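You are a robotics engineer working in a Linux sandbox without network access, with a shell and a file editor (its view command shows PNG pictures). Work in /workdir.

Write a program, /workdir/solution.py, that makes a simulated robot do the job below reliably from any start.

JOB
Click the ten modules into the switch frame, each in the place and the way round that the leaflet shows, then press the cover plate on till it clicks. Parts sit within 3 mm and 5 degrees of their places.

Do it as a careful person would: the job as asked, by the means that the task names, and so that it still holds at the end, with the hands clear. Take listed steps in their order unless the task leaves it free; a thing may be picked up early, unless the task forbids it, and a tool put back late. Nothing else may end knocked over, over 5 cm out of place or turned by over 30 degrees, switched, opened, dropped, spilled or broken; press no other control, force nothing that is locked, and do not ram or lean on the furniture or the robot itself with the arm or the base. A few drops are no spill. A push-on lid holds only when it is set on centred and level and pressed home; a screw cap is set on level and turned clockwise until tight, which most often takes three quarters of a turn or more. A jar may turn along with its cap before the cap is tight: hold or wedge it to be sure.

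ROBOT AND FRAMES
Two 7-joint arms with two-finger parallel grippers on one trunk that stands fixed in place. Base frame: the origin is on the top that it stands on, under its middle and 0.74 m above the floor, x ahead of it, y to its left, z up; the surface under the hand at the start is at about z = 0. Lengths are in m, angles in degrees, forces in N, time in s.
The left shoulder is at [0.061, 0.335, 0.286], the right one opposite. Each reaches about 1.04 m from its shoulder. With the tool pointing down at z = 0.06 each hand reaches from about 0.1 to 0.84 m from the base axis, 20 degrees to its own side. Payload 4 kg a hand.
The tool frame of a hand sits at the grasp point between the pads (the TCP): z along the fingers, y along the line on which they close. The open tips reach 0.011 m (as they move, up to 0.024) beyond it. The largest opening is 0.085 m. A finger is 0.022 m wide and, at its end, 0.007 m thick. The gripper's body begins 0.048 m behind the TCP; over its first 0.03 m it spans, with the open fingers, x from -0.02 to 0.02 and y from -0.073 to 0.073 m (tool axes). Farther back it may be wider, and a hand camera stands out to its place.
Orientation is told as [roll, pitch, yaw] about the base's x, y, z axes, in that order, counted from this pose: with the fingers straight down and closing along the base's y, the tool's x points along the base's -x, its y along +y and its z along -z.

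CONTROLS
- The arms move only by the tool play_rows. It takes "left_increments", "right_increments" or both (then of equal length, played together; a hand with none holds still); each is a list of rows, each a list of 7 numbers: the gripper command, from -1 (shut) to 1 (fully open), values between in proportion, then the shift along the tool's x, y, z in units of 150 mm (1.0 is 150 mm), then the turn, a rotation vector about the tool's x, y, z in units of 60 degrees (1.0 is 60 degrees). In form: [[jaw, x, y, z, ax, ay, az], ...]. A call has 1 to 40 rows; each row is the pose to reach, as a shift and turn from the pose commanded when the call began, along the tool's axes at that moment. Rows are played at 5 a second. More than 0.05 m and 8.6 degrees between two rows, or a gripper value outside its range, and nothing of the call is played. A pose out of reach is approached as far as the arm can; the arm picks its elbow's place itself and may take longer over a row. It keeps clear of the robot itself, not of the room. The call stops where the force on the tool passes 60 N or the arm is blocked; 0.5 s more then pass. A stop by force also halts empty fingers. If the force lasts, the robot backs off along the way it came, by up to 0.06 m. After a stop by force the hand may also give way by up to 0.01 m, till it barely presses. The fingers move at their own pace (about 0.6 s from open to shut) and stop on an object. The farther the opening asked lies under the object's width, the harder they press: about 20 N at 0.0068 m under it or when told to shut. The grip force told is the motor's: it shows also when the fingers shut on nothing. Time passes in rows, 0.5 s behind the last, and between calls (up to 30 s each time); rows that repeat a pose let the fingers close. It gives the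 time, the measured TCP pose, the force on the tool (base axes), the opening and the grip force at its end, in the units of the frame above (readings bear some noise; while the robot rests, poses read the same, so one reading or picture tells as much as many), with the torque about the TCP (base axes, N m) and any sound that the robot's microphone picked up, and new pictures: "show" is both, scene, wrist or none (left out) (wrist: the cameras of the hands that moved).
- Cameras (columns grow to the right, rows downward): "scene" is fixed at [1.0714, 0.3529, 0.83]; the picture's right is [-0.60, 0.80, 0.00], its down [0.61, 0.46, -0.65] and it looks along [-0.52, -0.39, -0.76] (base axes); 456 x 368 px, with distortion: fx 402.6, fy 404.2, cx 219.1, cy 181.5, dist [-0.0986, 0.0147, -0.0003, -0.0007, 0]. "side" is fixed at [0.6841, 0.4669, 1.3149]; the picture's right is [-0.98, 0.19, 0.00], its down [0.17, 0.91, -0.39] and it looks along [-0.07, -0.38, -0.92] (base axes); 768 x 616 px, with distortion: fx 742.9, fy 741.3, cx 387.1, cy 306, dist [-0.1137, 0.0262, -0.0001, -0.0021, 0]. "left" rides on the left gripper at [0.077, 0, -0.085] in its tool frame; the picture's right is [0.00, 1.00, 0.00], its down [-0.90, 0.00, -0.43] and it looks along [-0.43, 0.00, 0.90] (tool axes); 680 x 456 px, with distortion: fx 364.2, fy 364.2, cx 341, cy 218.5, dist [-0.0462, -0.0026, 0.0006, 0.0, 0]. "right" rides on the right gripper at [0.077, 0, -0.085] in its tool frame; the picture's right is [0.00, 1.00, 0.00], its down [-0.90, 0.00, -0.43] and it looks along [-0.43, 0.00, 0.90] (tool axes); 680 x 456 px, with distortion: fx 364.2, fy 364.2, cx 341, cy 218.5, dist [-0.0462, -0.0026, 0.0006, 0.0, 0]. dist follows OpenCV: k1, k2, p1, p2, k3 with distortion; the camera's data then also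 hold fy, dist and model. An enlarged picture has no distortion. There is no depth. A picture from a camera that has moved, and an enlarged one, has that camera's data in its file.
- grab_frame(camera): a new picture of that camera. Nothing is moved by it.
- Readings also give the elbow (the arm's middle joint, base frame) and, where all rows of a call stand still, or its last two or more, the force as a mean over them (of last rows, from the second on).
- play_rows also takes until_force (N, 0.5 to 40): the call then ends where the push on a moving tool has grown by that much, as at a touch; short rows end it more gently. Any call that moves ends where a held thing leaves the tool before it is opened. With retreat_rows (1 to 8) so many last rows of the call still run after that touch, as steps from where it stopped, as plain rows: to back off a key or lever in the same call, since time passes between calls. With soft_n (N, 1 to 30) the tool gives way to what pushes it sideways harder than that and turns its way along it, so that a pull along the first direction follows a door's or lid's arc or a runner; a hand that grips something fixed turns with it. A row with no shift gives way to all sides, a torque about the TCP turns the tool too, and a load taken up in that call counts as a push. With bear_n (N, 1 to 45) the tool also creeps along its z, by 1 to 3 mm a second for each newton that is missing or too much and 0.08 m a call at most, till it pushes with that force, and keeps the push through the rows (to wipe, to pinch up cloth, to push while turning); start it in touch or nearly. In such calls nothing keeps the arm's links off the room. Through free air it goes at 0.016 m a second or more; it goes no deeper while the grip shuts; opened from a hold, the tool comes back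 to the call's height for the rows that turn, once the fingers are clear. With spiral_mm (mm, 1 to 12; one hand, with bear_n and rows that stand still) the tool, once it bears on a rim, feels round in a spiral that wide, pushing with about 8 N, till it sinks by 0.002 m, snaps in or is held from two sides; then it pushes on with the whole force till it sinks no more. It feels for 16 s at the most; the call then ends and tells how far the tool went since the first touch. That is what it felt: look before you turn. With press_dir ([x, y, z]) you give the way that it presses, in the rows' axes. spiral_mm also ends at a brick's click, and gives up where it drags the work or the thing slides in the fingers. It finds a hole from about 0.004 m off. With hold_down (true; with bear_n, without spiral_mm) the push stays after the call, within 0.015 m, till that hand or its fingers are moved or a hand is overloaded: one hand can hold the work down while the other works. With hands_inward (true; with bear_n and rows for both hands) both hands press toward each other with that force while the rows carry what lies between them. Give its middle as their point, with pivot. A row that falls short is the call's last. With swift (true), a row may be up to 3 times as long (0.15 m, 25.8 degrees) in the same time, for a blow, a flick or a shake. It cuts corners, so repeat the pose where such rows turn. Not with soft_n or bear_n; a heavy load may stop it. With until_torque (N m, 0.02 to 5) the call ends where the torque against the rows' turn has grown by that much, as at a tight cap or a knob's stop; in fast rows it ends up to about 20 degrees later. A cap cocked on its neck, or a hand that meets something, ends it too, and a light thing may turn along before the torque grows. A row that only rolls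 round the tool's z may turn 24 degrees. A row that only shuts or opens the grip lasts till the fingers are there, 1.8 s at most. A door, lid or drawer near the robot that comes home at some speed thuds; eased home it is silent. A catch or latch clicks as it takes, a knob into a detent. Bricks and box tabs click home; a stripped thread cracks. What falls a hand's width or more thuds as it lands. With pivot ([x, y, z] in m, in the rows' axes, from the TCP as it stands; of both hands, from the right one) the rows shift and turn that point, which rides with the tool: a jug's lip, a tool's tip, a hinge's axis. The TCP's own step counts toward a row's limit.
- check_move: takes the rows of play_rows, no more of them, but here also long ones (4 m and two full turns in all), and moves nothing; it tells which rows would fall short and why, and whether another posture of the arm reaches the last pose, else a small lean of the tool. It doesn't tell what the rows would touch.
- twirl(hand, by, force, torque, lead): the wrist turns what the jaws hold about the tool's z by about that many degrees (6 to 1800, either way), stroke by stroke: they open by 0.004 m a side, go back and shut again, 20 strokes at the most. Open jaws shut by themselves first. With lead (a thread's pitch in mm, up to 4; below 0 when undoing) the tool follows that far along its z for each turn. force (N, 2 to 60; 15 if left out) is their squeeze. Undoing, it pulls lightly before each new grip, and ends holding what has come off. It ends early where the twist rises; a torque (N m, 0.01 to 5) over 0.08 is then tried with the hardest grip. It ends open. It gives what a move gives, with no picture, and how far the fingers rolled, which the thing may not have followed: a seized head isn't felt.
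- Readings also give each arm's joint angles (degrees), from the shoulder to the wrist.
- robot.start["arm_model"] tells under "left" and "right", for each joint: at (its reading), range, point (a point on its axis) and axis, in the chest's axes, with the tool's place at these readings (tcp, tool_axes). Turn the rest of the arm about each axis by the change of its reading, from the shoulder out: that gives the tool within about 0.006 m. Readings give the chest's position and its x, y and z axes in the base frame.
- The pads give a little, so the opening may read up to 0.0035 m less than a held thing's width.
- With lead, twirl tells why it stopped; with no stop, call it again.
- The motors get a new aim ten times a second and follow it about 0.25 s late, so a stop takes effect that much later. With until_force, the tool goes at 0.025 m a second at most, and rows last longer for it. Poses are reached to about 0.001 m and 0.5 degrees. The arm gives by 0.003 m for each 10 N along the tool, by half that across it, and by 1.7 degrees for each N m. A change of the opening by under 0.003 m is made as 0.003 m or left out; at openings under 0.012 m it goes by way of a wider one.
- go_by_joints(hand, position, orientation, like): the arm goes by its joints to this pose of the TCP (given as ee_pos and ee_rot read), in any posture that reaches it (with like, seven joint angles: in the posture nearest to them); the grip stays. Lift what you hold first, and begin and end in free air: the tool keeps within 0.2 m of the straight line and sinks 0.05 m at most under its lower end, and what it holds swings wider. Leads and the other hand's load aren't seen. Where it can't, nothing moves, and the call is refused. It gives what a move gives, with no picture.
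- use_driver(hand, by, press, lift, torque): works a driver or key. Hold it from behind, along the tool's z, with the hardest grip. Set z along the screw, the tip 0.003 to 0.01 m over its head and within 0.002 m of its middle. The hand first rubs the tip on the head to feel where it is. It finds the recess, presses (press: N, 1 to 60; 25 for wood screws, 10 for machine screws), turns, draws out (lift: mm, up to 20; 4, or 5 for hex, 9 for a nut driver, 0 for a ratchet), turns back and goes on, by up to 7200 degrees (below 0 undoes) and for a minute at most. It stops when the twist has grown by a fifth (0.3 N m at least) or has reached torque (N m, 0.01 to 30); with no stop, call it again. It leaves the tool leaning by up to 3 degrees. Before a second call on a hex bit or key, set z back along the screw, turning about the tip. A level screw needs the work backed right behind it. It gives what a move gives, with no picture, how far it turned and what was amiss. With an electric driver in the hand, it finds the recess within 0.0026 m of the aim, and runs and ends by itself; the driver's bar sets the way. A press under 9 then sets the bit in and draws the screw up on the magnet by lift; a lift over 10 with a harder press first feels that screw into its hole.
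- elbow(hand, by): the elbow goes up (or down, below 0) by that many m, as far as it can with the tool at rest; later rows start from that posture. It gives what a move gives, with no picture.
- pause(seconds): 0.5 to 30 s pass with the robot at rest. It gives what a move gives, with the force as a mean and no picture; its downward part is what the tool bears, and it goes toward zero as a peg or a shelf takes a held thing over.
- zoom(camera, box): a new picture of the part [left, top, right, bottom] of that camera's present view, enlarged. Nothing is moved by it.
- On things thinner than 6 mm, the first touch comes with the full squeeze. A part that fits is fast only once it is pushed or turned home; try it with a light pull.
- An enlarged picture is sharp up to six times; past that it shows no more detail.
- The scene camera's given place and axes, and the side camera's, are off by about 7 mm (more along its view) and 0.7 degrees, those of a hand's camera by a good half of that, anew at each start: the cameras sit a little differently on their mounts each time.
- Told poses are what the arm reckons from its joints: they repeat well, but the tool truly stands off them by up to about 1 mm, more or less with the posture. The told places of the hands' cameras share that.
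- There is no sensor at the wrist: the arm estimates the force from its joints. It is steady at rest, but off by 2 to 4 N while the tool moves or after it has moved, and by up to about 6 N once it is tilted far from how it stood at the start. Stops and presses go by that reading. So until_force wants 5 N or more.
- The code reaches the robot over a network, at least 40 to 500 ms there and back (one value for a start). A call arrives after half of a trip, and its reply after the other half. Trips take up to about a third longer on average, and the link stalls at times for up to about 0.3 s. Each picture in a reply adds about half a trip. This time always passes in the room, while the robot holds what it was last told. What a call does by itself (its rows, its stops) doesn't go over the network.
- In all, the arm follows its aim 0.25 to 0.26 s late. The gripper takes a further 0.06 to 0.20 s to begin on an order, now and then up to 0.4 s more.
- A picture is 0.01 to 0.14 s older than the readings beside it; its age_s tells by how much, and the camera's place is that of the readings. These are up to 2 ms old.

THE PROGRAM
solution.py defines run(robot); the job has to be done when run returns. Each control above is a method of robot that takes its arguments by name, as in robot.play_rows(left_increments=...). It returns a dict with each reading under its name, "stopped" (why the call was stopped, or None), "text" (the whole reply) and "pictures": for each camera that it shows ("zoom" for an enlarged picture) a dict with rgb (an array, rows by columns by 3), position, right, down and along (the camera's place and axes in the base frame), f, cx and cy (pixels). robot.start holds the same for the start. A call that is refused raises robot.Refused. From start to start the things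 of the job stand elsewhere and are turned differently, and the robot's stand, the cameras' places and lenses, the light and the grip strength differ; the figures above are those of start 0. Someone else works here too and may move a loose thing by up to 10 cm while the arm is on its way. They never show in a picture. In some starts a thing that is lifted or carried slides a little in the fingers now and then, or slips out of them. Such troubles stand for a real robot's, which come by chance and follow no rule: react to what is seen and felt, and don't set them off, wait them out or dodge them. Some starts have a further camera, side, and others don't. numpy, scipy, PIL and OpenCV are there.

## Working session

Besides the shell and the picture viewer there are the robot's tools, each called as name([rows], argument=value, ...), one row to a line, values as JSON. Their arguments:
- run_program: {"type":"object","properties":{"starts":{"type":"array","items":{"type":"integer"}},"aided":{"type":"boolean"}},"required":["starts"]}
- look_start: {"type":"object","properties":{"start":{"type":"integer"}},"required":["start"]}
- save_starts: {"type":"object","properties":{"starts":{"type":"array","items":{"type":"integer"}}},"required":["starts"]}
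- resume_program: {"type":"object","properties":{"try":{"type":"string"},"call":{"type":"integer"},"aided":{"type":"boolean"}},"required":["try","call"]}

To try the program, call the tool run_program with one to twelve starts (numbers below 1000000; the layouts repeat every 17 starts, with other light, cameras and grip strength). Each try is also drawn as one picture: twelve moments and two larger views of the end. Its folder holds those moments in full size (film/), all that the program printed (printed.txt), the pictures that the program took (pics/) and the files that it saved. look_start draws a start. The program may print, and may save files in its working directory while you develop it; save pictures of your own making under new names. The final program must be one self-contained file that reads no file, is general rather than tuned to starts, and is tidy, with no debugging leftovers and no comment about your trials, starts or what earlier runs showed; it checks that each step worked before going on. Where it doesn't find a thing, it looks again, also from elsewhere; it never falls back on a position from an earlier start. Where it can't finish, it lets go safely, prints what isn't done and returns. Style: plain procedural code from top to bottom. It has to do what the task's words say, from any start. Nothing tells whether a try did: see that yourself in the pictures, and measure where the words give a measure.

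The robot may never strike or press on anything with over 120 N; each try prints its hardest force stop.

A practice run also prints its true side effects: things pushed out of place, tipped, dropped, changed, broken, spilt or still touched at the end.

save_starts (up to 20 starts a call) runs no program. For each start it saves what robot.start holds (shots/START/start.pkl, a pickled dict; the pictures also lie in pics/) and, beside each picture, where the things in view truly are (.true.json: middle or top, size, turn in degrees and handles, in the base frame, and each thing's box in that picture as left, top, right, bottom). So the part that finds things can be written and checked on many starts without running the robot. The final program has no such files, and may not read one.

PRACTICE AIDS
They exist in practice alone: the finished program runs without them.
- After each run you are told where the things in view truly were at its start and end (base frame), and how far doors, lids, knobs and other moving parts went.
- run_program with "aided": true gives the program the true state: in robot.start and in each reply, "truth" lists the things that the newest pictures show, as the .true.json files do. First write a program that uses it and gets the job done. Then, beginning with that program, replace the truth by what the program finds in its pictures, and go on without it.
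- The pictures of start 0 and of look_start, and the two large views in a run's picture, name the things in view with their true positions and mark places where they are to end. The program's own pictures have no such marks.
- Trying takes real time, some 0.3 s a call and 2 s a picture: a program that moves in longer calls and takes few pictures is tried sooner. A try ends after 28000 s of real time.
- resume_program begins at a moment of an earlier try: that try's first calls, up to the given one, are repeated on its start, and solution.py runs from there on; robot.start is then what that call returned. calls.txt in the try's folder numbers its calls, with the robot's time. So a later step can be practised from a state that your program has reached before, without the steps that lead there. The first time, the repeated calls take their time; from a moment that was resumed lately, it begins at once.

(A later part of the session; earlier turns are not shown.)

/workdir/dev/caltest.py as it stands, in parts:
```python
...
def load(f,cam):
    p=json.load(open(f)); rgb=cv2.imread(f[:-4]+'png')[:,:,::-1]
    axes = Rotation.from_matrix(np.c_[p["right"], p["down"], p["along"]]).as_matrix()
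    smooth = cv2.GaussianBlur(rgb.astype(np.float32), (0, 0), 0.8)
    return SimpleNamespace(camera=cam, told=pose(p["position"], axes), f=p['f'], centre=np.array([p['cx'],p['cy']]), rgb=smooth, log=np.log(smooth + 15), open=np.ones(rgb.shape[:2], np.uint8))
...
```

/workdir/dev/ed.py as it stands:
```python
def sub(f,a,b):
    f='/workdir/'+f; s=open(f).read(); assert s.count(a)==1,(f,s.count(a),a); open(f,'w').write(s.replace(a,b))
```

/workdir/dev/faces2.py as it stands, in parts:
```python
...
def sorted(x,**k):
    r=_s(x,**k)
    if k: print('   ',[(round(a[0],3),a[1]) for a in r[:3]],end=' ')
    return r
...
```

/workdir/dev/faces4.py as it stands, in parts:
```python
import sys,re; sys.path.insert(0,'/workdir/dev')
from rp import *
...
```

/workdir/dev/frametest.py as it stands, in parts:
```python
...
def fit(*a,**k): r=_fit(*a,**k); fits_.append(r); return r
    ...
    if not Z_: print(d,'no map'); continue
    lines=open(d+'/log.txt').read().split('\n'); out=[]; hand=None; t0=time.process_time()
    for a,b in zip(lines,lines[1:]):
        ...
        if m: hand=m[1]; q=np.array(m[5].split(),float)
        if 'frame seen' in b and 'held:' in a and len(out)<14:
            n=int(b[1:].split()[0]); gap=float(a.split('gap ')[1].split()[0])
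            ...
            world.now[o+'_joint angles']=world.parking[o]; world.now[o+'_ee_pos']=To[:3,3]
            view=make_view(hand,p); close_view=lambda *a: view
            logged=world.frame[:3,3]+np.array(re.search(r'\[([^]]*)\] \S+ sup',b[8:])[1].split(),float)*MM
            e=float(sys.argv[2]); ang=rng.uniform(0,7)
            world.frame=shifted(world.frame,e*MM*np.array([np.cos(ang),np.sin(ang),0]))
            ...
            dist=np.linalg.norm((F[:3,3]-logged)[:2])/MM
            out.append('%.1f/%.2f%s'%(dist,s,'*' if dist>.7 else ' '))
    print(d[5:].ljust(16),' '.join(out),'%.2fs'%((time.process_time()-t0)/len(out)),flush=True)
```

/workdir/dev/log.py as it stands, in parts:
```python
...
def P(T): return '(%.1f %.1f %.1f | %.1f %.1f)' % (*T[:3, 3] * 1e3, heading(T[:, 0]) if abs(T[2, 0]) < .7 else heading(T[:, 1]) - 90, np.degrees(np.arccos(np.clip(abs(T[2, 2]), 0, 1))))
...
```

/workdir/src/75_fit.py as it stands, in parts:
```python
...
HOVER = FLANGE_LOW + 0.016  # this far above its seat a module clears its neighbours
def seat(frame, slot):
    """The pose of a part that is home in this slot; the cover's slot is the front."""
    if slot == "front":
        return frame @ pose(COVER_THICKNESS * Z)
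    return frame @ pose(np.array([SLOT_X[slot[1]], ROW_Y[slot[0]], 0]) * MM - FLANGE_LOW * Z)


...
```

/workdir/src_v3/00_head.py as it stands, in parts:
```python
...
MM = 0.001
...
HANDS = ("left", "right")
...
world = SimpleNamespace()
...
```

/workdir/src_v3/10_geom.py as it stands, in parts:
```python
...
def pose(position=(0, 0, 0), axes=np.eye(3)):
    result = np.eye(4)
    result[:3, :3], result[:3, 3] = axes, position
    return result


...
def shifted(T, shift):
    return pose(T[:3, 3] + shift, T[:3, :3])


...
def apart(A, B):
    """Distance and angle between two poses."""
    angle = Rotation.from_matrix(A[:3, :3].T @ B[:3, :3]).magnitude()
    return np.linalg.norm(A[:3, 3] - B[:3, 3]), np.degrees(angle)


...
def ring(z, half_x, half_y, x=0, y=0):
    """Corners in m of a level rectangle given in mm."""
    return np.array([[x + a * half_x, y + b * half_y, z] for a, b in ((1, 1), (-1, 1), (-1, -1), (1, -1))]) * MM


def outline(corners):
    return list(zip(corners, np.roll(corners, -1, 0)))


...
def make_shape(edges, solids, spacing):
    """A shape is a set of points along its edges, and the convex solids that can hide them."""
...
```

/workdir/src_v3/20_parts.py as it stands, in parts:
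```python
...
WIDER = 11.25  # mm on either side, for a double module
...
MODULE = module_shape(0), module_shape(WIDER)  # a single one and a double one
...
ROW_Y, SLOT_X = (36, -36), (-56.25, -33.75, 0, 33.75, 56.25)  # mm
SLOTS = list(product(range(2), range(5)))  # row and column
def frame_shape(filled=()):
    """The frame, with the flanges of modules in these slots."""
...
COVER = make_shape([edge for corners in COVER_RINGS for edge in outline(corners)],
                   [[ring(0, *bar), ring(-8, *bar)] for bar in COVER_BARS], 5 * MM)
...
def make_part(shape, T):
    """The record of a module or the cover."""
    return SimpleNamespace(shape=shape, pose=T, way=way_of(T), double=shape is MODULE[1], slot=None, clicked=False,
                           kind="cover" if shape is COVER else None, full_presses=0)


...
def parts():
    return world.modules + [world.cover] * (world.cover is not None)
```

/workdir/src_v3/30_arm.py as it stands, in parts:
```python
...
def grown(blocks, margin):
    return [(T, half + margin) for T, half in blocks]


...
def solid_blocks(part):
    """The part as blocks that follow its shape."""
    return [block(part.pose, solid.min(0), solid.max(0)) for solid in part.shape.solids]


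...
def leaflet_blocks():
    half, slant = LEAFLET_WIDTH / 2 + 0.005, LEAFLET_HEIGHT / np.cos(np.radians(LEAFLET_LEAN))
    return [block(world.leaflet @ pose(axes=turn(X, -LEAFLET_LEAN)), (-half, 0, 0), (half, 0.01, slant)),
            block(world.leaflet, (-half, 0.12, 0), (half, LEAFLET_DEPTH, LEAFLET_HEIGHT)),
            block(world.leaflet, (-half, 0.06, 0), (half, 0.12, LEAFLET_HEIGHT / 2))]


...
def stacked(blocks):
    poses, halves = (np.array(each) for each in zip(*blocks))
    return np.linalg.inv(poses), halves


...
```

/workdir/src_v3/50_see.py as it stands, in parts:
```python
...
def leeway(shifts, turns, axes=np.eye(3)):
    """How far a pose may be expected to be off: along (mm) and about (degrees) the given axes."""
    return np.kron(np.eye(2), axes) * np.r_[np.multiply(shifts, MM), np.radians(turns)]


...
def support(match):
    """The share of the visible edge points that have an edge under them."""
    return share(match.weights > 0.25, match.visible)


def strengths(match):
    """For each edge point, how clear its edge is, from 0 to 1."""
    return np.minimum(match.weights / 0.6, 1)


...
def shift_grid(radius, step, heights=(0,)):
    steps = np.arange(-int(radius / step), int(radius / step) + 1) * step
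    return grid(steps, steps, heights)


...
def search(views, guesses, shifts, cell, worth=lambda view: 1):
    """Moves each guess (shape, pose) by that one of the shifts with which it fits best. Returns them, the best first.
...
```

```bash
cd /workdir && python3 - <<'EOF'
import sys; sys.path.insert(0,'/workdir/dev')
from ed import sub
sub('dev/frametest.py',"        if 'frame seen' in b","""        m=re.search(r'plan_fit (.*?)/\\w+ \\((\\S+) (\\S+) .*?\\) \\((\\d), (\\d)\\)',a)
        if m: cur=(np.array([float(m[2]),float(m[3])])*MM,(int(m[4]),int(m[5])))
        if 'plan_cover' in a: cur=(None,'front')
        if 'frame seen' in b""")
sub('dev/frametest.py',"            view=make_view","""            if cur[1]=='front':
                world.cover.pose=shifted(seat(world.frame,'front'),.03*Z)
            else:
                mod=min(world.modules,key=lambda x:np.linalg.norm(x.pose[:2,3]-cur[0])); mod.pose=shifted(seat(world.frame,cur[1]),HOVER*Z)
            view=make_view""")
sub('dev/frametest.py',"out.append('%.1f/%.2f%s'%(dist,s,'*' if dist>.7 else ' '))","out.append('%.1f/%.2f%s'%(dist,s,'*' if dist>.7 else ' ')); rec.append((hand,cur[1],logged,F[:3,3],seat(F,cur[1])[:3,3]-seat(base,cur[1])[:3,3],logged-base[:3,3]))")
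sub('dev/frametest.py',"            e=float(sys.argv[2])","            base=world.frame; e=float(sys.argv[2])")
sub('dev/frametest.py',"out=[]; hand=None;","out=[]; rec=[]; hand=None;")
s=open('dev/frametest.py').read()
s+='''    if os.environ.get('V'):
        for h,slot,lg,F,dn,dl in rec: print('    ',h.ljust(5),str(slot).ljust(7),'logged',(dl*1e3).round(1),'new',((F-base[:3,3])*1e3).round(1),'at seat',(dn*1e3).round(1))
'''
open('dev/frametest.py','w').write(s)
EOF
python3 dev/frametest.py src 0 'runs/030_*' > /tmp/f0.txt 2>&1 & V=1 python3 dev/frametest.py src 2 'runs/030_*' > /tmp/f1.txt 2>&1; wait; echo; cat /tmp/f0.txt; echo; grep -A12 -E "start(135790|222222|369121|31337)" /tmp/f1.txt
```

```text
030_start111111  0.2/1.00  0.0/0.98  0.1/1.00  0.0/0.93  0.1/1.00  0.0/0.98  0.0/0.95  0.0/0.96  0.1/0.98  0.3/0.95  0.1/0.95  0.47s
030_start123456  0.0/0.98  0.1/0.98  0.4/0.95  0.1/0.99  0.0/1.00  0.0/0.97  0.1/0.95  0.1/0.96  0.1/0.90  0.1/0.94  0.1/0.91  0.52s
030_start135790  0.0/0.98  0.0/0.98  0.1/0.98  0.1/0.93  0.1/1.00  0.2/0.99  0.0/0.99  0.1/0.95  0.1/0.98  1.7/0.94* 0.5/0.93  0.53s
030_start222222  0.0/1.00  0.0/0.98  0.1/0.96  0.2/1.00  0.1/1.00  0.5/1.00  0.7/0.98* 0.9/0.99* 1.2/0.92* 0.4/0.98  0.1/0.96  0.51s
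030_start246810  0.0/1.00  0.0/0.99  0.0/0.99  0.0/0.95  0.2/1.00  0.0/0.98  0.1/0.99  0.1/0.98  0.0/0.97  1.2/0.97* 0.3/0.96  0.5/1.00  0.52s
030_start31337   0.2/0.99  0.1/0.98  0.2/0.96  0.5/1.00  0.4/1.00  0.0/0.99  3.8/1.00* 3.6/0.92* 3.7/0.92* 3.8/0.97* 2.3/0.94* 3.5/0.93* 3.8/0.97* 3.9/0.95* 0.56s
030_start333333  0.0/1.00  0.0/0.99  0.0/0.97  0.1/1.00  0.2/0.99  0.0/1.00  0.1/0.99  0.6/1.00  0.0/0.98  0.1/1.00  0.4/0.95  0.57s
030_start369121  0.0/1.00  0.2/0.97  0.1/0.98  0.3/1.00  0.4/1.00  0.0/1.00  0.0/0.95  0.8/0.98* 0.2/0.96  0.2/0.99  3.2/0.96* 0.56s
030_start444444  0.0/1.00  0.0/0.98  0.3/0.93  0.1/1.00  0.1/1.00  3.3/0.96* 0.1/0.96  0.3/0.94  0.0/0.96  0.0/0.99  0.6/0.95  0.59s
030_start555555  0.1/1.00  0.1/0.96  0.0/0.99  0.0/1.00  0.4/1.00  0.1/0.99  0.0/1.00  0.1/0.96  0.0/0.96  0.0/0.99  0.2/0.99  0.55s
030_start666666  0.1/1.00  0.1/0.95  0.2/0.97  0.1/0.99  0.1/0.99  0.1/1.00  0.2/1.00  1.0/0.97* 0.1/0.99  0.1/0.97  0.1/0.95  0.56s
030_start90909   0.0/1.00  0.1/0.97  0.2/0.96  0.1/0.95  0.0/0.91  0.1/0.96  0.0/0.94  0.1/0.90  0.8/0.95* 0.8/1.00* 0.6/0.96  0.61s

030_start135790  0.0/0.98  0.0/0.98  0.1/0.99  0.1/0.93  0.1/1.00  0.1/0.99  0.0/0.99  0.1/0.96  0.1/0.98  1.6/0.95* 0.9/0.97* 0.54s
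     right (0, 2)  logged [0.7 0.1 0.2] new [0.7 0.1 0.2] at seat [ 0.9  0.3 -0. ]
     right (0, 0)  logged [0.8 0.2 0.8] new [0.8 0.2 0.8] at seat [0.8 0.1 1. ]
     right (0, 1)  logged [0.4 0.  0.4] new [ 0.5 -0.   0.3] at seat [0.7 0.2 0.5]
     right (0, 3)  logged [1.2 0.2 0.4] new [1.1 0.3 0.4] at seat [1.2 0.1 0.5]
     left  (0, 4)  logged [-0.4 -0.4  0.6] new [-0.4 -0.5  0.6] at seat [-0.3 -0.4  0.3]
     left  (1, 2)  logged [0.5 0.  0.3] new [0.6 0.1 0.4] at seat [ 0.5 -0.1  0.1]
     left  (1, 4)  logged [-0.4 -0.5  0.8] new [-0.4 -0.5  0.8] at seat [-0.3 -0.5  0.6]
     left  (1, 1)  logged [0.1 0.1 0.6] new [-0.   0.   0.7] at seat [-0.  -0.   0.6]
     left  (1, 0)  logged [-0.6  0.1  0.1] new [-0.6  0.   0. ] at seat [-0.6  0.   0.2]
     left  (1, 3)  logged [ 0.1 -0.3  1.4] new [-1.5 -0.7  0.6] at seat [-1.3 -0.6  0.4]
     right front   logged [-0.1  0.8  0.6] new [ 0.6  0.2 -0.4] at seat [ 0.6  0.2 -0.4]
030_start222222  0.0/1.00  0.0/0.98  0.1/0.96  0.1/0.99  0.0/1.00  0.1/1.00  0.8/0.98* 0.5/0.98  1.2/0.91* 0.4/1.00  0.8/0.97* 0.54s
     right (0, 2)  logged [ 0.9 -0.2 -0.2] new [ 0.9 -0.2 -0.2] at seat [ 0.9 -0.1 -0.2]
     left  (0, 0)  logged [-0.8  1.9  0.4] new [-0.8  1.9  0.4] at seat [-0.8  1.8  0.6]
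     right (0, 1)  logged [1.1 0.1 0.6] new [1.1 0.1 0.6] at seat [1.1 0.1 0.6]
     right (0, 3)  logged [ 1.1 -0.5  0.1] new [ 1.  -0.5 -0. ] at seat [ 0.8 -0.5  0.2]
     right (0, 4)  logged [ 1.2 -0.7  0.2] new [ 1.2 -0.7  0.2] at seat [ 1.2 -0.7  0.4]
     left  (1, 2)  logged [-0.9  0.8  0. ] new [-1.   0.9 -0.1] at seat [-1.   0.9 -0.1]
     left  (1, 0)  logged [-0.6  1.7  0.4] new [-0.6  0.9  0.1] at seat [-0.8  1.4  0.4]
     right (1, 4)  logged [ 0.6 -0.5  0. ] new [ 0.8 -1.   0.4] at seat [ 0.8 -0.7  0.7]
     right (1, 3)  logged [ 0.1 -0.4 -0.7] new [-1.1 -0.6 -0.2] at seat [-1.1 -0.6 -0. ]
     right (1, 1)  logged [ 0.3 -0.4  0.3] new [ 0.3 -0.8  0.2] at seat [ 0.3 -0.7  0.3]
     right front   logged [ 0.  -0.8  0.4] new [ 0.8 -0.8  0.7] at seat [ 0.9 -0.8  0.7]
030_start246810  0.0/1.00  0.0/0.99  0.0/0.99  0.2/0.95  0.1/1.00  0.0/0.97  0.1/0.99  0.1/0.98  0.2/0.98  0.5/0.97  0.2/0.99  0.5/0.99  0.54s
--
030_start31337   0.1/0.99  0.0/0.98  0.1/0.97  0.5/1.00  0.4/1.00  0.0/0.99  3.8/1.00* 3.6/0.96* 2.7/0.94* 3.8/0.97* 1.3/0.92* 3.5/0.93* 3.8/0.97* 2.8/0.94* 0.54s
     right (0, 2)  logged [ 0.3 -0.3  0.3] new [ 0.3 -0.4  0.3] at seat [ 0.3 -0.3  0.1]
     left  (0, 0)  logged [-0.1 -1.9  0.6] new [-0.1 -1.9  0.6] at seat [-0.1 -2.   0.7]
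     left  (0, 1)  logged [ 0.2 -2.3  0.3] new [ 0.2 -2.4  0.3] at seat [ 0.2 -2.4  0.3]
     left  (0, 3)  logged [-0.2 -2.1  0.2] new [-0.2 -2.6  0. ] at seat [-0.1 -2.3 -0.4]
     right (0, 4)  logged [ 0.5 -0.4  0.5] new [ 0.5 -0.8  0.5] at seat [ 0.5 -0.5  0.1]
     right (1, 2)  logged [0.3 0.1 0.2] new [0.3 0.1 0.3] at seat [ 0.3 -0.   0. ]
     left  (1, 3)  logged [ 0.1  1.  -0.1] new [ 0.1 -2.8  0.5] at seat [ 0.1 -2.5  0.9]
     left  (1, 3)  logged [ 0.   0.8 -0.6] new [ 0.5 -2.8  0.6] at seat [ 0.3 -2.6  1. ]
     left  (1, 3)  logged [ 0.   0.8 -0.5] new [ 0.7 -1.8  0.8] at seat [ 0.5 -2.   0.9]
     left  (1, 3)  logged [-0.1  0.8  0. ] new [-0.1 -3.   0.5] at seat [-0.1 -2.8  0.9]
     left  (1, 3)  logged [-0.2 -0.4 -1.5] new [ 0.  -1.7  0.5] at seat [-0.  -1.8  0.4]
     left  (1, 3)  logged [-0.1  0.6 -0.4] new [-0.  -2.9  0.5] at seat [-0.  -2.7  0.9]
--
030_start369121  0.0/1.00  0.1/0.96  0.6/0.98  0.2/1.00  0.2/1.00  0.1/0.99  0.7/0.96* 1.0/0.98* 0.2/0.98  0.1/1.00  2.1/0.95* 0.55s
     right (0, 2)  logged [ 0.5 -0.3  0.4] new [ 0.5 -0.3  0.4] at seat [ 0.4 -0.3  0.3]
     right (0, 0)  logged [-0.1  0.2  0.1] new [-0.1  0.1  0.2] at seat [0.1 0.1 0.5]
     right (0, 1)  logged [0.  0.1 0.3] new [ 0.5 -0.1  0.7] at seat [ 0.7 -0.   0.9]
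     right (0, 3)  logged [0.  0.3 0.9] new [0.  0.1 0.8] at seat [0.1 0.2 0.5]
     left  (0, 4)  logged [ 0.4 -0.6  0.7] new [ 0.5 -0.8  0.7] at seat [ 0.6 -0.8  0.5]
     left  (1, 2)  logged [ 1.4 -0.6  0. ] new [ 1.4 -0.7 -0. ] at seat [ 1.3 -0.8 -0.2]
     left  (1, 3)  logged [ 0.4 -0.6  0.3] new [ 0.4 -1.3  0.5] at seat [ 0.4 -1.1  0.7]
     left  (1, 4)  logged [ 0.7 -0.5  0.7] new [ 0.1 -1.3  0.3] at seat [ 0.2 -1.2  0.4]
     left  (1, 1)  logged [ 0.4 -1.2  0.1] new [ 0.5 -1.4  0.2] at seat [ 0.5 -1.3  0.4]
     left  (1, 0)  logged [ 0.3 -1.2  0. ] new [ 0.4 -1.1 -0. ] at seat [ 0.3 -1.   0.1]
     left  front   logged [-0.6 -0.9  1.7] new [ 0.6  0.7 -1.9] at seat [ 0.6  0.7 -1.9]
030_start444444  0.0/1.00  0.1/0.98  0.0/0.93  0.0/1.00  0.3/1.00  0.5/0.96  0.1/0.96  0.1/0.93  0.1/0.96  0.0/0.99  2.1/0.95* 0.53s
```

```bash
cd /workdir && python3 - <<'EOF'
s=open('dev/frametest.py').read()
s=s.replace("            base=world.frame; e=","""            CASES.append(dict(run=d[5:],n=n,hand=hand,slot=cur[1],pic={k:v for k,v in p.items() if k!='rgb'},file=Z_[n],open=np.packbits(view.open),frame=world.frame,logged=logged,mount=dict(world.mount_errors),leaflet=world.leaflet,parts=[(x.kind,x.double,x.slot,x.pose) for x in parts()])); out.append(''); continue
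            base=world.frame; e=""").replace("rng=np","CASES=[]; rng=np")
s+="pickle.dump(CASES,open('/tmp/framecases.pk','wb')); print(len(CASES))\n"
open('dev/framecases.py','w').write(s)
EOF
python3 dev/framecases.py src 0 'runs/030_*' 'runs/029_*' 'runs/027_*' | tail -3
cat > dev/ft2.py <<'EOF'
import sys, glob, json, time, re, pickle, os
from types import SimpleNamespace
exec(''.join(open(f).read() for f in sorted(glob.glob('/workdir/src/*.py'))))
np.set_printoptions(suppress=True,linewidth=200)
CASES=[c for c in pickle.load(open('/tmp/framecases.pk','rb')) if c['run']!='029_start31337']
def setup(c):
    p=c['pic']; rgb=cv2.imread(c['file'][:-4]+'png')[:,:,::-1]
    axes = Rotation.from_matrix(np.c_[p["right"], p["down"], p["along"]]).as_matrix()
    smooth = cv2.GaussianBlur(rgb.astype(np.float32), (0, 0), 0.8)
    world.frame=c['frame']; world.mount_errors=c['mount']; world.leaflet=c['leaflet']; world.modules=[]; world.cover=None
    for kind,double,slot,T in c['parts']:
        m=make_part(COVER if kind=='cover' else MODULE[double],T); m.kind,m.slot=kind,slot
        if kind=='cover': world.cover=m
        else: world.modules.append(m)
    return SimpleNamespace(camera=c['hand'], told=pose(p["position"], axes), f=p['f'], centre=np.array([p['cx'],p['cy']]), rgb=smooth, log=np.log(smooth + 15), open=np.unpackbits(c['open'])[:rgb.size//3].reshape(rgb.shape[:2]))
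def draw(view,shape,T,m,k=2):
    im = np.uint8(np.clip(view.rgb[:, :, ::-1] * (110 / np.median(view.rgb.max(2))) ** .7, 0, 255)); im[view.open == 0] //= 2
    im=cv2.resize(im,None,fx=k,fy=k,interpolation=cv2.INTER_CUBIC)
    for i,u in enumerate(m.pixels):
        if m.visible[i]: cv2.circle(im, ((u+.5)*k-.5).round().astype(int).tolist(), 1, (0, 255, 0) if m.weights[i] > .25 else (0, 0, 255), -1)
    return im
EOF
cat > dev/x4.py <<'EOF'
from ft2 import *
ims=[]
for run,k in (('030_start444444',5),('030_start135790',9)):
    c=[c for c in CASES if c['run']==run][k]; view=setup(c)
    shape = frame_shape([module.slot for module in world.modules])
    loose = [each for part in parts() if part.slot not in SLOTS for each in solid_blocks(part)]
    screens, freedom = stacked(grown(loose, MM) + leaflet_blocks()), leeway((2, 2, 1.5), (0.4, 0.4, 0.5))
    fits = [fit([view], shape, world.frame @ pose(shift), freedom, (2, 1.5, 1, 0.7, 0.4), screens) for shift in shift_grid(4.1 * MM, 2 * MM)]
    a=max(fits,key=lambda e:strengths(e[1]).sum()); b=min(fits,key=lambda e:np.linalg.norm(e[0][:3,3]-c['logged']))
    for T,m in (b,a): print(((T-world.frame)[:3,3]*1e3).round(1),apart(T,world.frame)[1],support(m),strengths(m).sum(),m.visible.sum()); ims.append(draw(view,shape,T,m)[:,200:1200])
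cv2.imwrite('view/a.png',np.vstack([np.hstack(ims[:2]),np.hstack([cv2.resize(i,ims[0].shape[1::-1]) for i in ims[2:]])]))
EOF
python3 dev/x4.py
```

```text
030_start666666             0.01s
030_start90909              0.01s
405
[0.5 0.9 0.2] 0.5891241013091911 0.9568965517241379 215.47658019945663 232
[0.5 4.2 0.2] 0.31290291633030365 0.8730769230769231 222.0732377422721 260
[ 0.2 -0.3  1.4] 0.10825154640227377 0.907563025210084 198.9924586073497 238
[-1.5 -0.7  0.6] 0.3160628215574607 0.9414225941422594 213.65850397935344 239
```

View /workdir/view/a.png

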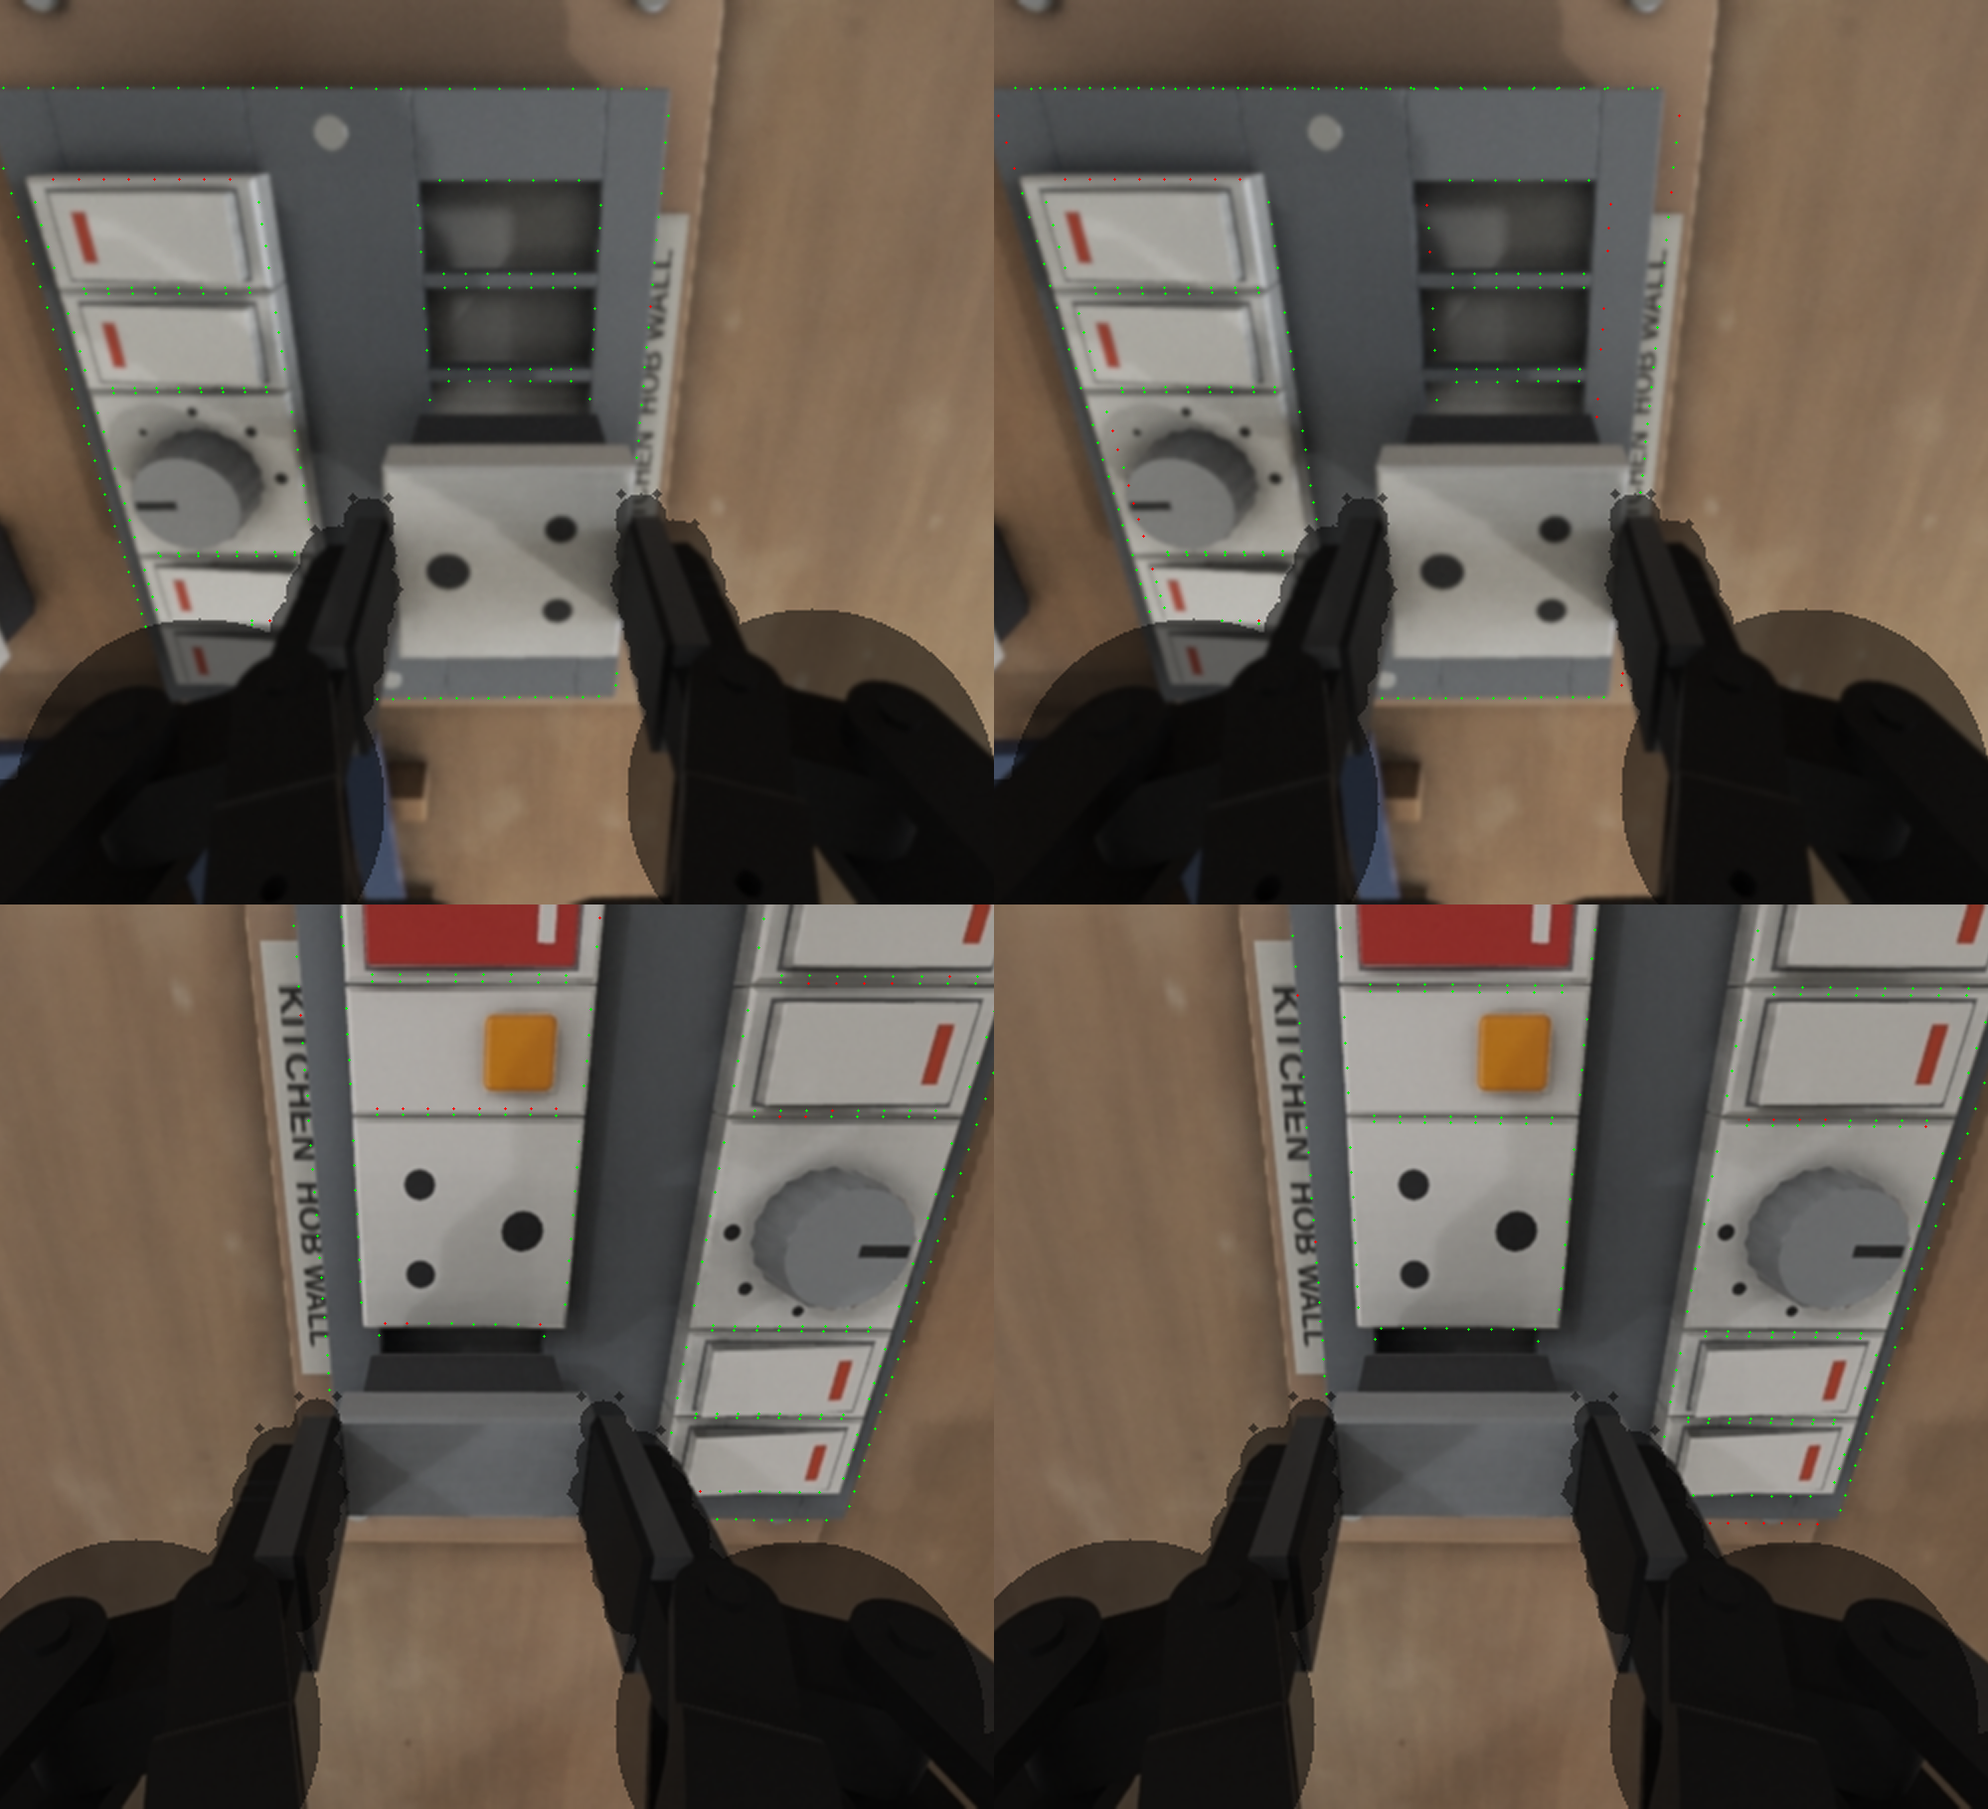

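```bash
cd /workdir && cat > dev/x5.py <<'EOF'
from ft2 import *
def shape_v(filled,variant):
    rings = [ring(0, 83, 68), ring(-5, 83, 68)]
    solids = [rings[:]]; edges=[]
    for row, column in SLOTS:
        x, y = SLOT_X[column], ROW_Y[row]
        wider = 0 if x else WIDER
        if (row, column) in filled:
            if variant=='A':
                rings.append(ring(8.5, 10.7 + wider, 22, x, y)); solids.append([ring(0, 10.7 + wider, 22, x, y), rings[-1]])
            elif variant=='C':
                rings+=[ring(0, 11 + wider, 22.3, x, y),ring(8.5, 10.7 + wider, 22, x, y)]; solids.append(rings[-2:])
            elif variant in 'BD':
                # neighbours overlap, so that the edges between them are hidden
                two=[ring(0, 11 + wider, 22.3, x, y),ring(8.5, 10.7 + wider, 22, x, y)]; solids.append(two)
                for r in two[variant=='D':]:
                    e=outline(r)
                    edges+=[e[0],e[2]]+[e[1]]*((row,column-1) not in filled)+[e[3]]*((row,column+1) not in filled)
        else:
            rings.append(ring(0, 9.7 + wider, 19.4, x, y))
    return make_shape(edges+[edge for corners in rings for edge in outline(corners)], solids, 5 * MM)
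out={}
rng=np.random.default_rng(1)
for c in CASES:
    view=setup(c)
    loose = [each for part in parts() if part.slot not in SLOTS for each in solid_blocks(part)]
    screens, freedom = stacked(grown(loose, MM) + leaflet_blocks()), leeway((2, 2, 1.5), (0.4, 0.4, 0.5))
    for v in sys.argv[1]:
        shape=shape_v([m.slot for m in world.modules],v)
        res=[]
        for shift in shift_grid(4.1 * MM, 2 * MM):
            T,m=fit([view], shape, world.frame @ pose(shift), freedom, (2, 1.5, 1, 0.7, 0.4), screens)
            res.append([*((seat(T,c['slot'])-seat(world.frame,c['slot']))[:3,3]/MM),support(m),strengths(m)[m.visible].mean(),m.visible.sum(),m.weights[m.visible].mean(),*((T-world.frame)[:3,3]/MM)])
        out[v,c['run'],c['n']]=np.array(res)
pickle.dump(out,open('/tmp/x5_%s.pk'%sys.argv[1],'wb'))
EOF
(python3 dev/x5.py AB & python3 dev/x5.py CD; wait) 2>&1 | tail
cat > dev/x6.py <<'EOF'
from ft2 import *
out={}
for f in glob.glob('/tmp/x5_*.pk'): out.update(pickle.load(open(f,'rb')))
for v in sorted({k[0] for k in out}):
  for name,sel in (('centre',lambda r:12),('sup',lambda r:r[:,3].argmax()),('str',lambda r:r[:,4].argmax()),('w',lambda r:r[:,6].argmax()),('str-d',lambda r:(r[:,4]-.01*np.linalg.norm(r[:,7:10],axis=1)).argmax())):
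    dev=[];mar=[];cnt=[]
    for run in sorted({c['run'] for c in CASES}):
        for hand in HANDS:
            cs=[c for c in CASES if c['run']==run and c['hand']==hand]
            if len(cs)<3: continue
            R=[out[v,run,c['n']] for c in cs]; P=np.array([r[sel(r)] for r in R])
            med=np.median([r[r[:,4].argmax(),:2] for r in R],0)
            dev+=list(np.linalg.norm(P[:,:2]-med,axis=1))
            for r,p in zip(R,P):
                far=np.linalg.norm(r[:,:2]-p[:2],axis=1)>1.2
                mar.append(p[4]-r[far,4].max() if far.any() else .3); cnt.append((np.linalg.norm(r[:,:2]-p[:2],axis=1)<.4).sum())
    dev=np.array(dev); mar=np.array(mar)
    print(v,name.ljust(7),'n',len(dev),'mean %.2f'%dev.mean(),'>1:',(dev>1).sum(),'>1.4:',(dev>1.4).sum(),'>2:',(dev>2).sum(),'margin pct',np.percentile(mar,[0,2,10,50]).round(3),'basin',np.percentile(cnt,[2,10,50]))
EOF
python3 dev/x6.py
```

```text
A centre  n 385 mean 0.46 >1: 21 >1.4: 13 >2: 9 margin pct [-0.191 -0.123  0.023  0.12 ] basin [1. 1. 3.]
A sup     n 385 mean 0.40 >1: 21 >1.4: 10 >2: 1 margin pct [-0.023  0.009  0.062  0.128] basin [1. 1. 3.]
A str     n 385 mean 0.39 >1: 19 >1.4: 12 >2: 2 margin pct [0.002 0.018 0.069 0.133] basin [1. 1. 3.]
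A w       n 385 mean 0.42 >1: 19 >1.4: 13 >2: 6 margin pct [-0.083 -0.003  0.062  0.13 ] basin [1. 1. 3.]
A str-d   n 385 mean 0.36 >1: 14 >1.4: 6 >2: 0 margin pct [-0.023  0.018  0.066  0.133] basin [1. 1. 3.]
B centre  n 385 mean 0.45 >1: 25 >1.4: 16 >2: 10 margin pct [-0.273 -0.185  0.024  0.142] basin [1. 2. 4.]
B sup     n 385 mean 0.42 >1: 20 >1.4: 13 >2: 6 margin pct [-0.033 -0.003  0.062  0.142] basin [1. 2. 4.]
B str     n 385 mean 0.40 >1: 19 >1.4: 14 >2: 3 margin pct [0.    0.005 0.068 0.147] basin [1. 2. 4.]
B w       n 385 mean 0.45 >1: 23 >1.4: 18 >2: 9 margin pct [-0.068 -0.008  0.066  0.144] basin [1. 2. 4.]
B str-d   n 385 mean 0.37 >1: 13 >1.4: 8 >2: 1 margin pct [-0.024  0.001  0.068  0.147] basin [1. 2. 4.]
C centre  n 385 mean 0.45 >1: 23 >1.4: 13 >2: 10 margin pct [-0.25  -0.143  0.054  0.134] basin [1. 2. 3.]
C sup     n 385 mean 0.38 >1: 17 >1.4: 8 >2: 2 margin pct [-0.023  0.013  0.076  0.138] basin [1. 1. 3.]
C str     n 385 mean 0.37 >1: 18 >1.4: 9 >2: 3 margin pct [0.009 0.025 0.083 0.142] basin [1. 1. 3.]
C w       n 385 mean 0.38 >1: 16 >1.4: 7 >2: 3 margin pct [-0.012  0.018  0.08   0.141] basin [1. 1. 3.]
C str-d   n 385 mean 0.35 >1: 14 >1.4: 6 >2: 1 margin pct [-0.023  0.029  0.084  0.142] basin [1. 1. 3.]
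D centre  n 385 mean 0.46 >1: 25 >1.4: 19 >2: 10 margin pct [-0.288 -0.159  0.003  0.13 ] basin [1. 2. 4.]
D sup     n 385 mean 0.44 >1: 28 >1.4: 16 >2: 9 margin pct [-0.033 -0.012  0.048  0.133] basin [1. 2. 4.]
D str     n 385 mean 0.42 >1: 24 >1.4: 18 >2: 5 margin pct [0.    0.005 0.063 0.137] basin [1. 2. 4.]
D w       n 385 mean 0.48 >1: 28 >1.4: 23 >2: 13 margin pct [-0.153 -0.021  0.043  0.134] basin [1. 2. 4.]
D str-d   n 385 mean 0.39 >1: 18 >1.4: 12 >2: 2 margin pct [-0.024  0.001  0.063  0.137] basin [1. 2. 4.]
```

```bash
cd /workdir && cat >> dev/x6.py <<'EOF'
print()
for run in sorted({c['run'] for c in CASES}):
    for hand in HANDS:
        cs=[c for c in CASES if c['run']==run and c['hand']==hand]
        if not cs: continue
        med=np.median([(lambda r:r[r[:,4].argmax(),:2])(out['C',run,c['n']]) for c in cs],0)
        for c in cs:
            r=out['C',run,c['n']]; a=out['A',run,c['n']]; d=lambda r,k: r[(r[:,4]-k*np.linalg.norm(r[:,7:10],axis=1)).argmax()]
            p=d(r,.01); lg=(c['logged']-c['frame'][:3,3])/MM
            if np.linalg.norm(p[:2]-med)>1 or np.linalg.norm(p[7:9]-lg[:2])>1:
                print(run,c['n'],hand,c['slot'],len(cs),'med',med.round(1),'logged',lg.round(1),'C',p[:3].round(1),p[4].round(2),p[5],'C.02',d(r,.02)[:3].round(1),'Ccentre',r[12,:3].round(1),r[12,4].round(2),'A',d(a,.01)[:3].round(1))
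EOF
python3 dev/x6.py | tail -n +21
```

```text
027_start1132 503 left (1, 0) 4 med [ 0.  -0.1] logged [ 0.3 -0.1  1.2] C [ 1.1 -0.2  0.6] 0.88 278.0 C.02 [ 1.1 -0.2  0.6] Ccentre [ 0.3 -0.1  1.2] 0.88 A [ 0.4 -0.5  1.5]
027_start205 507 left (1, 1) 7 med [1.4 0.1] logged [0.2 1.  0.6] C [1.6 0.6 0.3] 0.93 305.0 C.02 [1.6 0.6 0.3] Ccentre [0.6 0.7 0.6] 0.85 A [1.4 0.8 0.5]
027_start205 539 right front 4 med [0.2 0.2] logged [-0.6  0.   0.3] C [-1.4  0.2  0.2] 0.93 242.0 C.02 [-1.4  0.2  0.2] Ccentre [-0.7 -0.   0.1] 0.91 A [-0.6  0.   0. ]
027_start308 526 right front 3 med [-1.2  0.1] logged [-0.2 -0.6  0.1] C [-1.5 -0.5 -0.3] 0.91 237.0 C.02 [-1.5 -0.5 -0.3] Ccentre [-0.1 -0.5 -0.2] 0.87 A [-1.5 -0.5 -0.3]
027_start514 530 left (1, 0) 7 med [-0.9  1.6] logged [-0.3  2.1  0.2] C [-0.2  2.5  0.1] 0.98 247.0 C.02 [-0.2  2.5  0.1] Ccentre [-0.3 -0.3  0.4] 0.73 A [-0.4  2.2  0.4]
027_start514 372 right (0, 4) 4 med [-0.6  0.1] logged [ 1.1 -0.4 -0.3] C [ 0.9 -0.5  0.1] 0.88 245.0 C.02 [ 0.9 -0.5  0.1] Ccentre [ 0.9 -0.4  0.1] 0.87 A [ 0.9 -0.5  0.1]
027_start720 141 left (0, 0) 7 med [-0.4 -0.7] logged [-0.1  0.4  0.2] C [0.1 0.5 0.5] 0.96 219.0 C.02 [0.1 0.5 0.5] Ccentre [0.1 0.5 0.5] 0.96 A [0.1 0.5 0.5]
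027_start720 280 left (0, 1) 7 med [-0.4 -0.7] logged [0.4 0.4 0.5] C [0.6 0.5 0.6] 0.94 257.0 C.02 [0.6 0.5 0.6] Ccentre [0.6 0.5 0.6] 0.94 A [0.5 0.5 0.6]
027_start720 490 left (1, 0) 7 med [-0.4 -0.7] logged [-0.8 -0.4 -0.3] C [-0.6  0.4  0.4] 0.9 241.0 C.02 [-0.6  0.4  0.4] Ccentre [-0.8 -0.1 -0.1] 0.9 A [-0.6  0.5  0.5]
027_start720 520 left (1, 4) 7 med [-0.4 -0.7] logged [-0.8 -1.   0.5] C [-1.  -1.6 -0.1] 0.95 267.0 C.02 [-1.  -1.6 -0.1] Ccentre [-0.4 -1.   1. ] 0.94 A [-0.7 -1.7  0.6]
027_start720 75 right (0, 2) 4 med [ 1.6 -0.4] logged [1.2 0.6 0.2] C [1.8 0.7 0.1] 0.99 232.0 C.02 [1.8 0.7 0.1] Ccentre [1.8 0.6 0.1] 0.99 A [1.8 0.7 0.1]
027_start720 554 right front 4 med [ 1.6 -0.4] logged [0.5 0.4 0.2] C [ 1.5 -0.4 -0.2] 0.9 234.0 C.02 [ 1.5 -0.4 -0.2] Ccentre [ 0.5  0.3 -0. ] 0.84 A [ 1.6 -0.2 -0.4]
027_start926 568 left front 6 med [1.  0.4] logged [0.5 0.7 1.5] C [1.6 0.2 0.3] 0.93 252.0 C.02 [1.6 0.2 0.3] Ccentre [0.8 0.4 0.6] 0.92 A [1.6 0.2 0.3]
029_start1647 579 right front 7 med [-0.9  0. ] logged [-1.   0.7  1.1] C [-1.7  0.8  0.2] 0.95 220.0 C.02 [-1.7  0.8  0.2] Ccentre [-0.7  0.7  0.7] 0.84 A [-1.8  0.8  0.3]
029_start20011 634 left (1, 3) 8 med [0.6 1.1] logged [0.  1.2 0.8] C [1.2 1.3 0.4] 0.93 301.0 C.02 [1.2 1.3 0.4] Ccentre [0.1 1.4 0.9] 0.87 A [0.1 1.5 0.9]
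029_start55555 601 left front 6 med [-1.9 -0.2] logged [-1.3  0.   0.6] C [-2.2 -0.8  0.6] 0.96 119.0 C.02 [-2.2 -0.8  0.6] Ccentre [-0.7  0.6  1.1] 0.78 A [-2.2 -0.8  0.6]
029_start55555 484 right (1, 3) 5 med [-0.7 -0.4] logged [0.1 0.3 0.3] C [0.1 0.3 0.3] 0.91 281.0 C.02 [0.1 0.3 0.3] Ccentre [0.1 0.3 0.3] 0.91 A [0.1 0.3 0.3]
029_start70707 514 left (1, 0) 7 med [-0.8 -0.4] logged [ 0.1 -0.3  1. ] C [-0.9 -0.3  1. ] 0.9 252.0 C.02 [-0.9 -0.3  1. ] Ccentre [ 0.2 -0.3  1.1] 0.84 A [-1.4 -0.6  0.5]
029_start70707 546 left front 7 med [-0.8 -0.4] logged [-0.3  0.3 -2.3] C [-2.  -1.7  0.4] 0.96 198.0 C.02 [-2.  -1.7  0.4] Ccentre [-0.2 -0.  -1.9] 0.82 A [-1.  -1.7  0.3]
030_start222222 480 right (1, 3) 8 med [ 1.  -0.6] logged [ 0.1 -0.4 -0.7] C [-1.  -0.5 -0.1] 0.91 301.0 C.02 [-0.9 -0.1 -0.2] Ccentre [-0.2 -0.4 -0.8] 0.89 A [-1.2 -0.6 -0. ]
030_start222222 575 right front 8 med [ 1.  -0.6] logged [ 0.  -0.8  0.4] C [ 1.9 -2.1  0.5] 0.88 208.0 C.02 [ 0.  -2.1  0.6] Ccentre [ 0.  -0.8  0.7] 0.8 A [ 0.  -2.1  0.6]
030_start31337 442 left (1, 3) 11 med [ 0.  -2.5] logged [ 0.1  1.  -0.1] C [ 0.1 -2.5  0.7] 0.96 281.0 C.02 [ 0.1 -1.9  0.7] Ccentre [ 0.   0.9 -0.1] 0.8 A [ 0.1 -2.6  0.9]
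030_start31337 450 left (1, 3) 11 med [ 0.  -2.5] logged [ 0.   0.8 -0.6] C [-0.  -1.8  0.6] 0.91 283.0 C.02 [-0.  -1.8  0.6] Ccentre [-0.   0.8 -0.3] 0.78 A [-0.  -2.5  0.9]
030_start31337 460 left (1, 3) 11 med [ 0.  -2.5] logged [ 0.   0.8 -0.5] C [ 0.  -2.   0.5] 0.91 285.0 C.02 [ 0.  -2.   0.5] Ccentre [-0.   0.9 -0.3] 0.78 A [-0.  -2.7  0.7]
030_start31337 487 left (1, 3) 11 med [ 0.  -2.5] logged [-0.1  0.8  0. ] C [-0.1 -2.7  0.7] 0.93 283.0 C.02 [-0.  -2.1  0.6] Ccentre [-0.1  0.9  0.1] 0.77 A [-0.1 -2.8  0.9]
030_start31337 497 left (1, 3) 11 med [ 0.  -2.5] logged [-0.2 -0.4 -1.5] C [ 0.  -1.8  0.5] 0.91 286.0 C.02 [ 0.  -1.8  0.5] Ccentre [-0.2 -0.2 -0.8] 0.73 A [-0.  -2.5  0.8]
030_start31337 506 left (1, 3) 11 med [ 0.  -2.5] logged [-0.1  0.6 -0.4] C [ 0.  -2.   0.6] 0.92 284.0 C.02 [ 0.  -2.   0.6] Ccentre [-0.   0.8 -0.2] 0.77 A [-0.  -2.7  0.9]
030_start31337 533 left (1, 3) 11 med [ 0.  -2.5] logged [ 0.   0.7 -0.1] C [ 0.  -2.2  0.4] 0.95 281.0 C.02 [ 0.  -2.2  0.4] Ccentre [-0.   0.7 -0. ] 0.79 A [ 0.  -2.9  0.7]
030_start31337 542 left (1, 3) 11 med [ 0.  -2.5] logged [0.  0.8 0.1] C [ 0.  -2.2  0.7] 0.92 283.0 C.02 [ 0.  -2.2  0.7] Ccentre [-0.   0.8  0.1] 0.78 A [ 0.  -2.9  0.9]
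030_start666666 466 left (1, 1) 5 med [1.6 1. ] logged [0.8 1.  0.5] C [1.7 1.  0.1] 0.95 291.0 C.02 [1.7 1.  0.1] Ccentre [0.3 1.1 0.5] 0.86 A [1.8 0.9 0.1]
```

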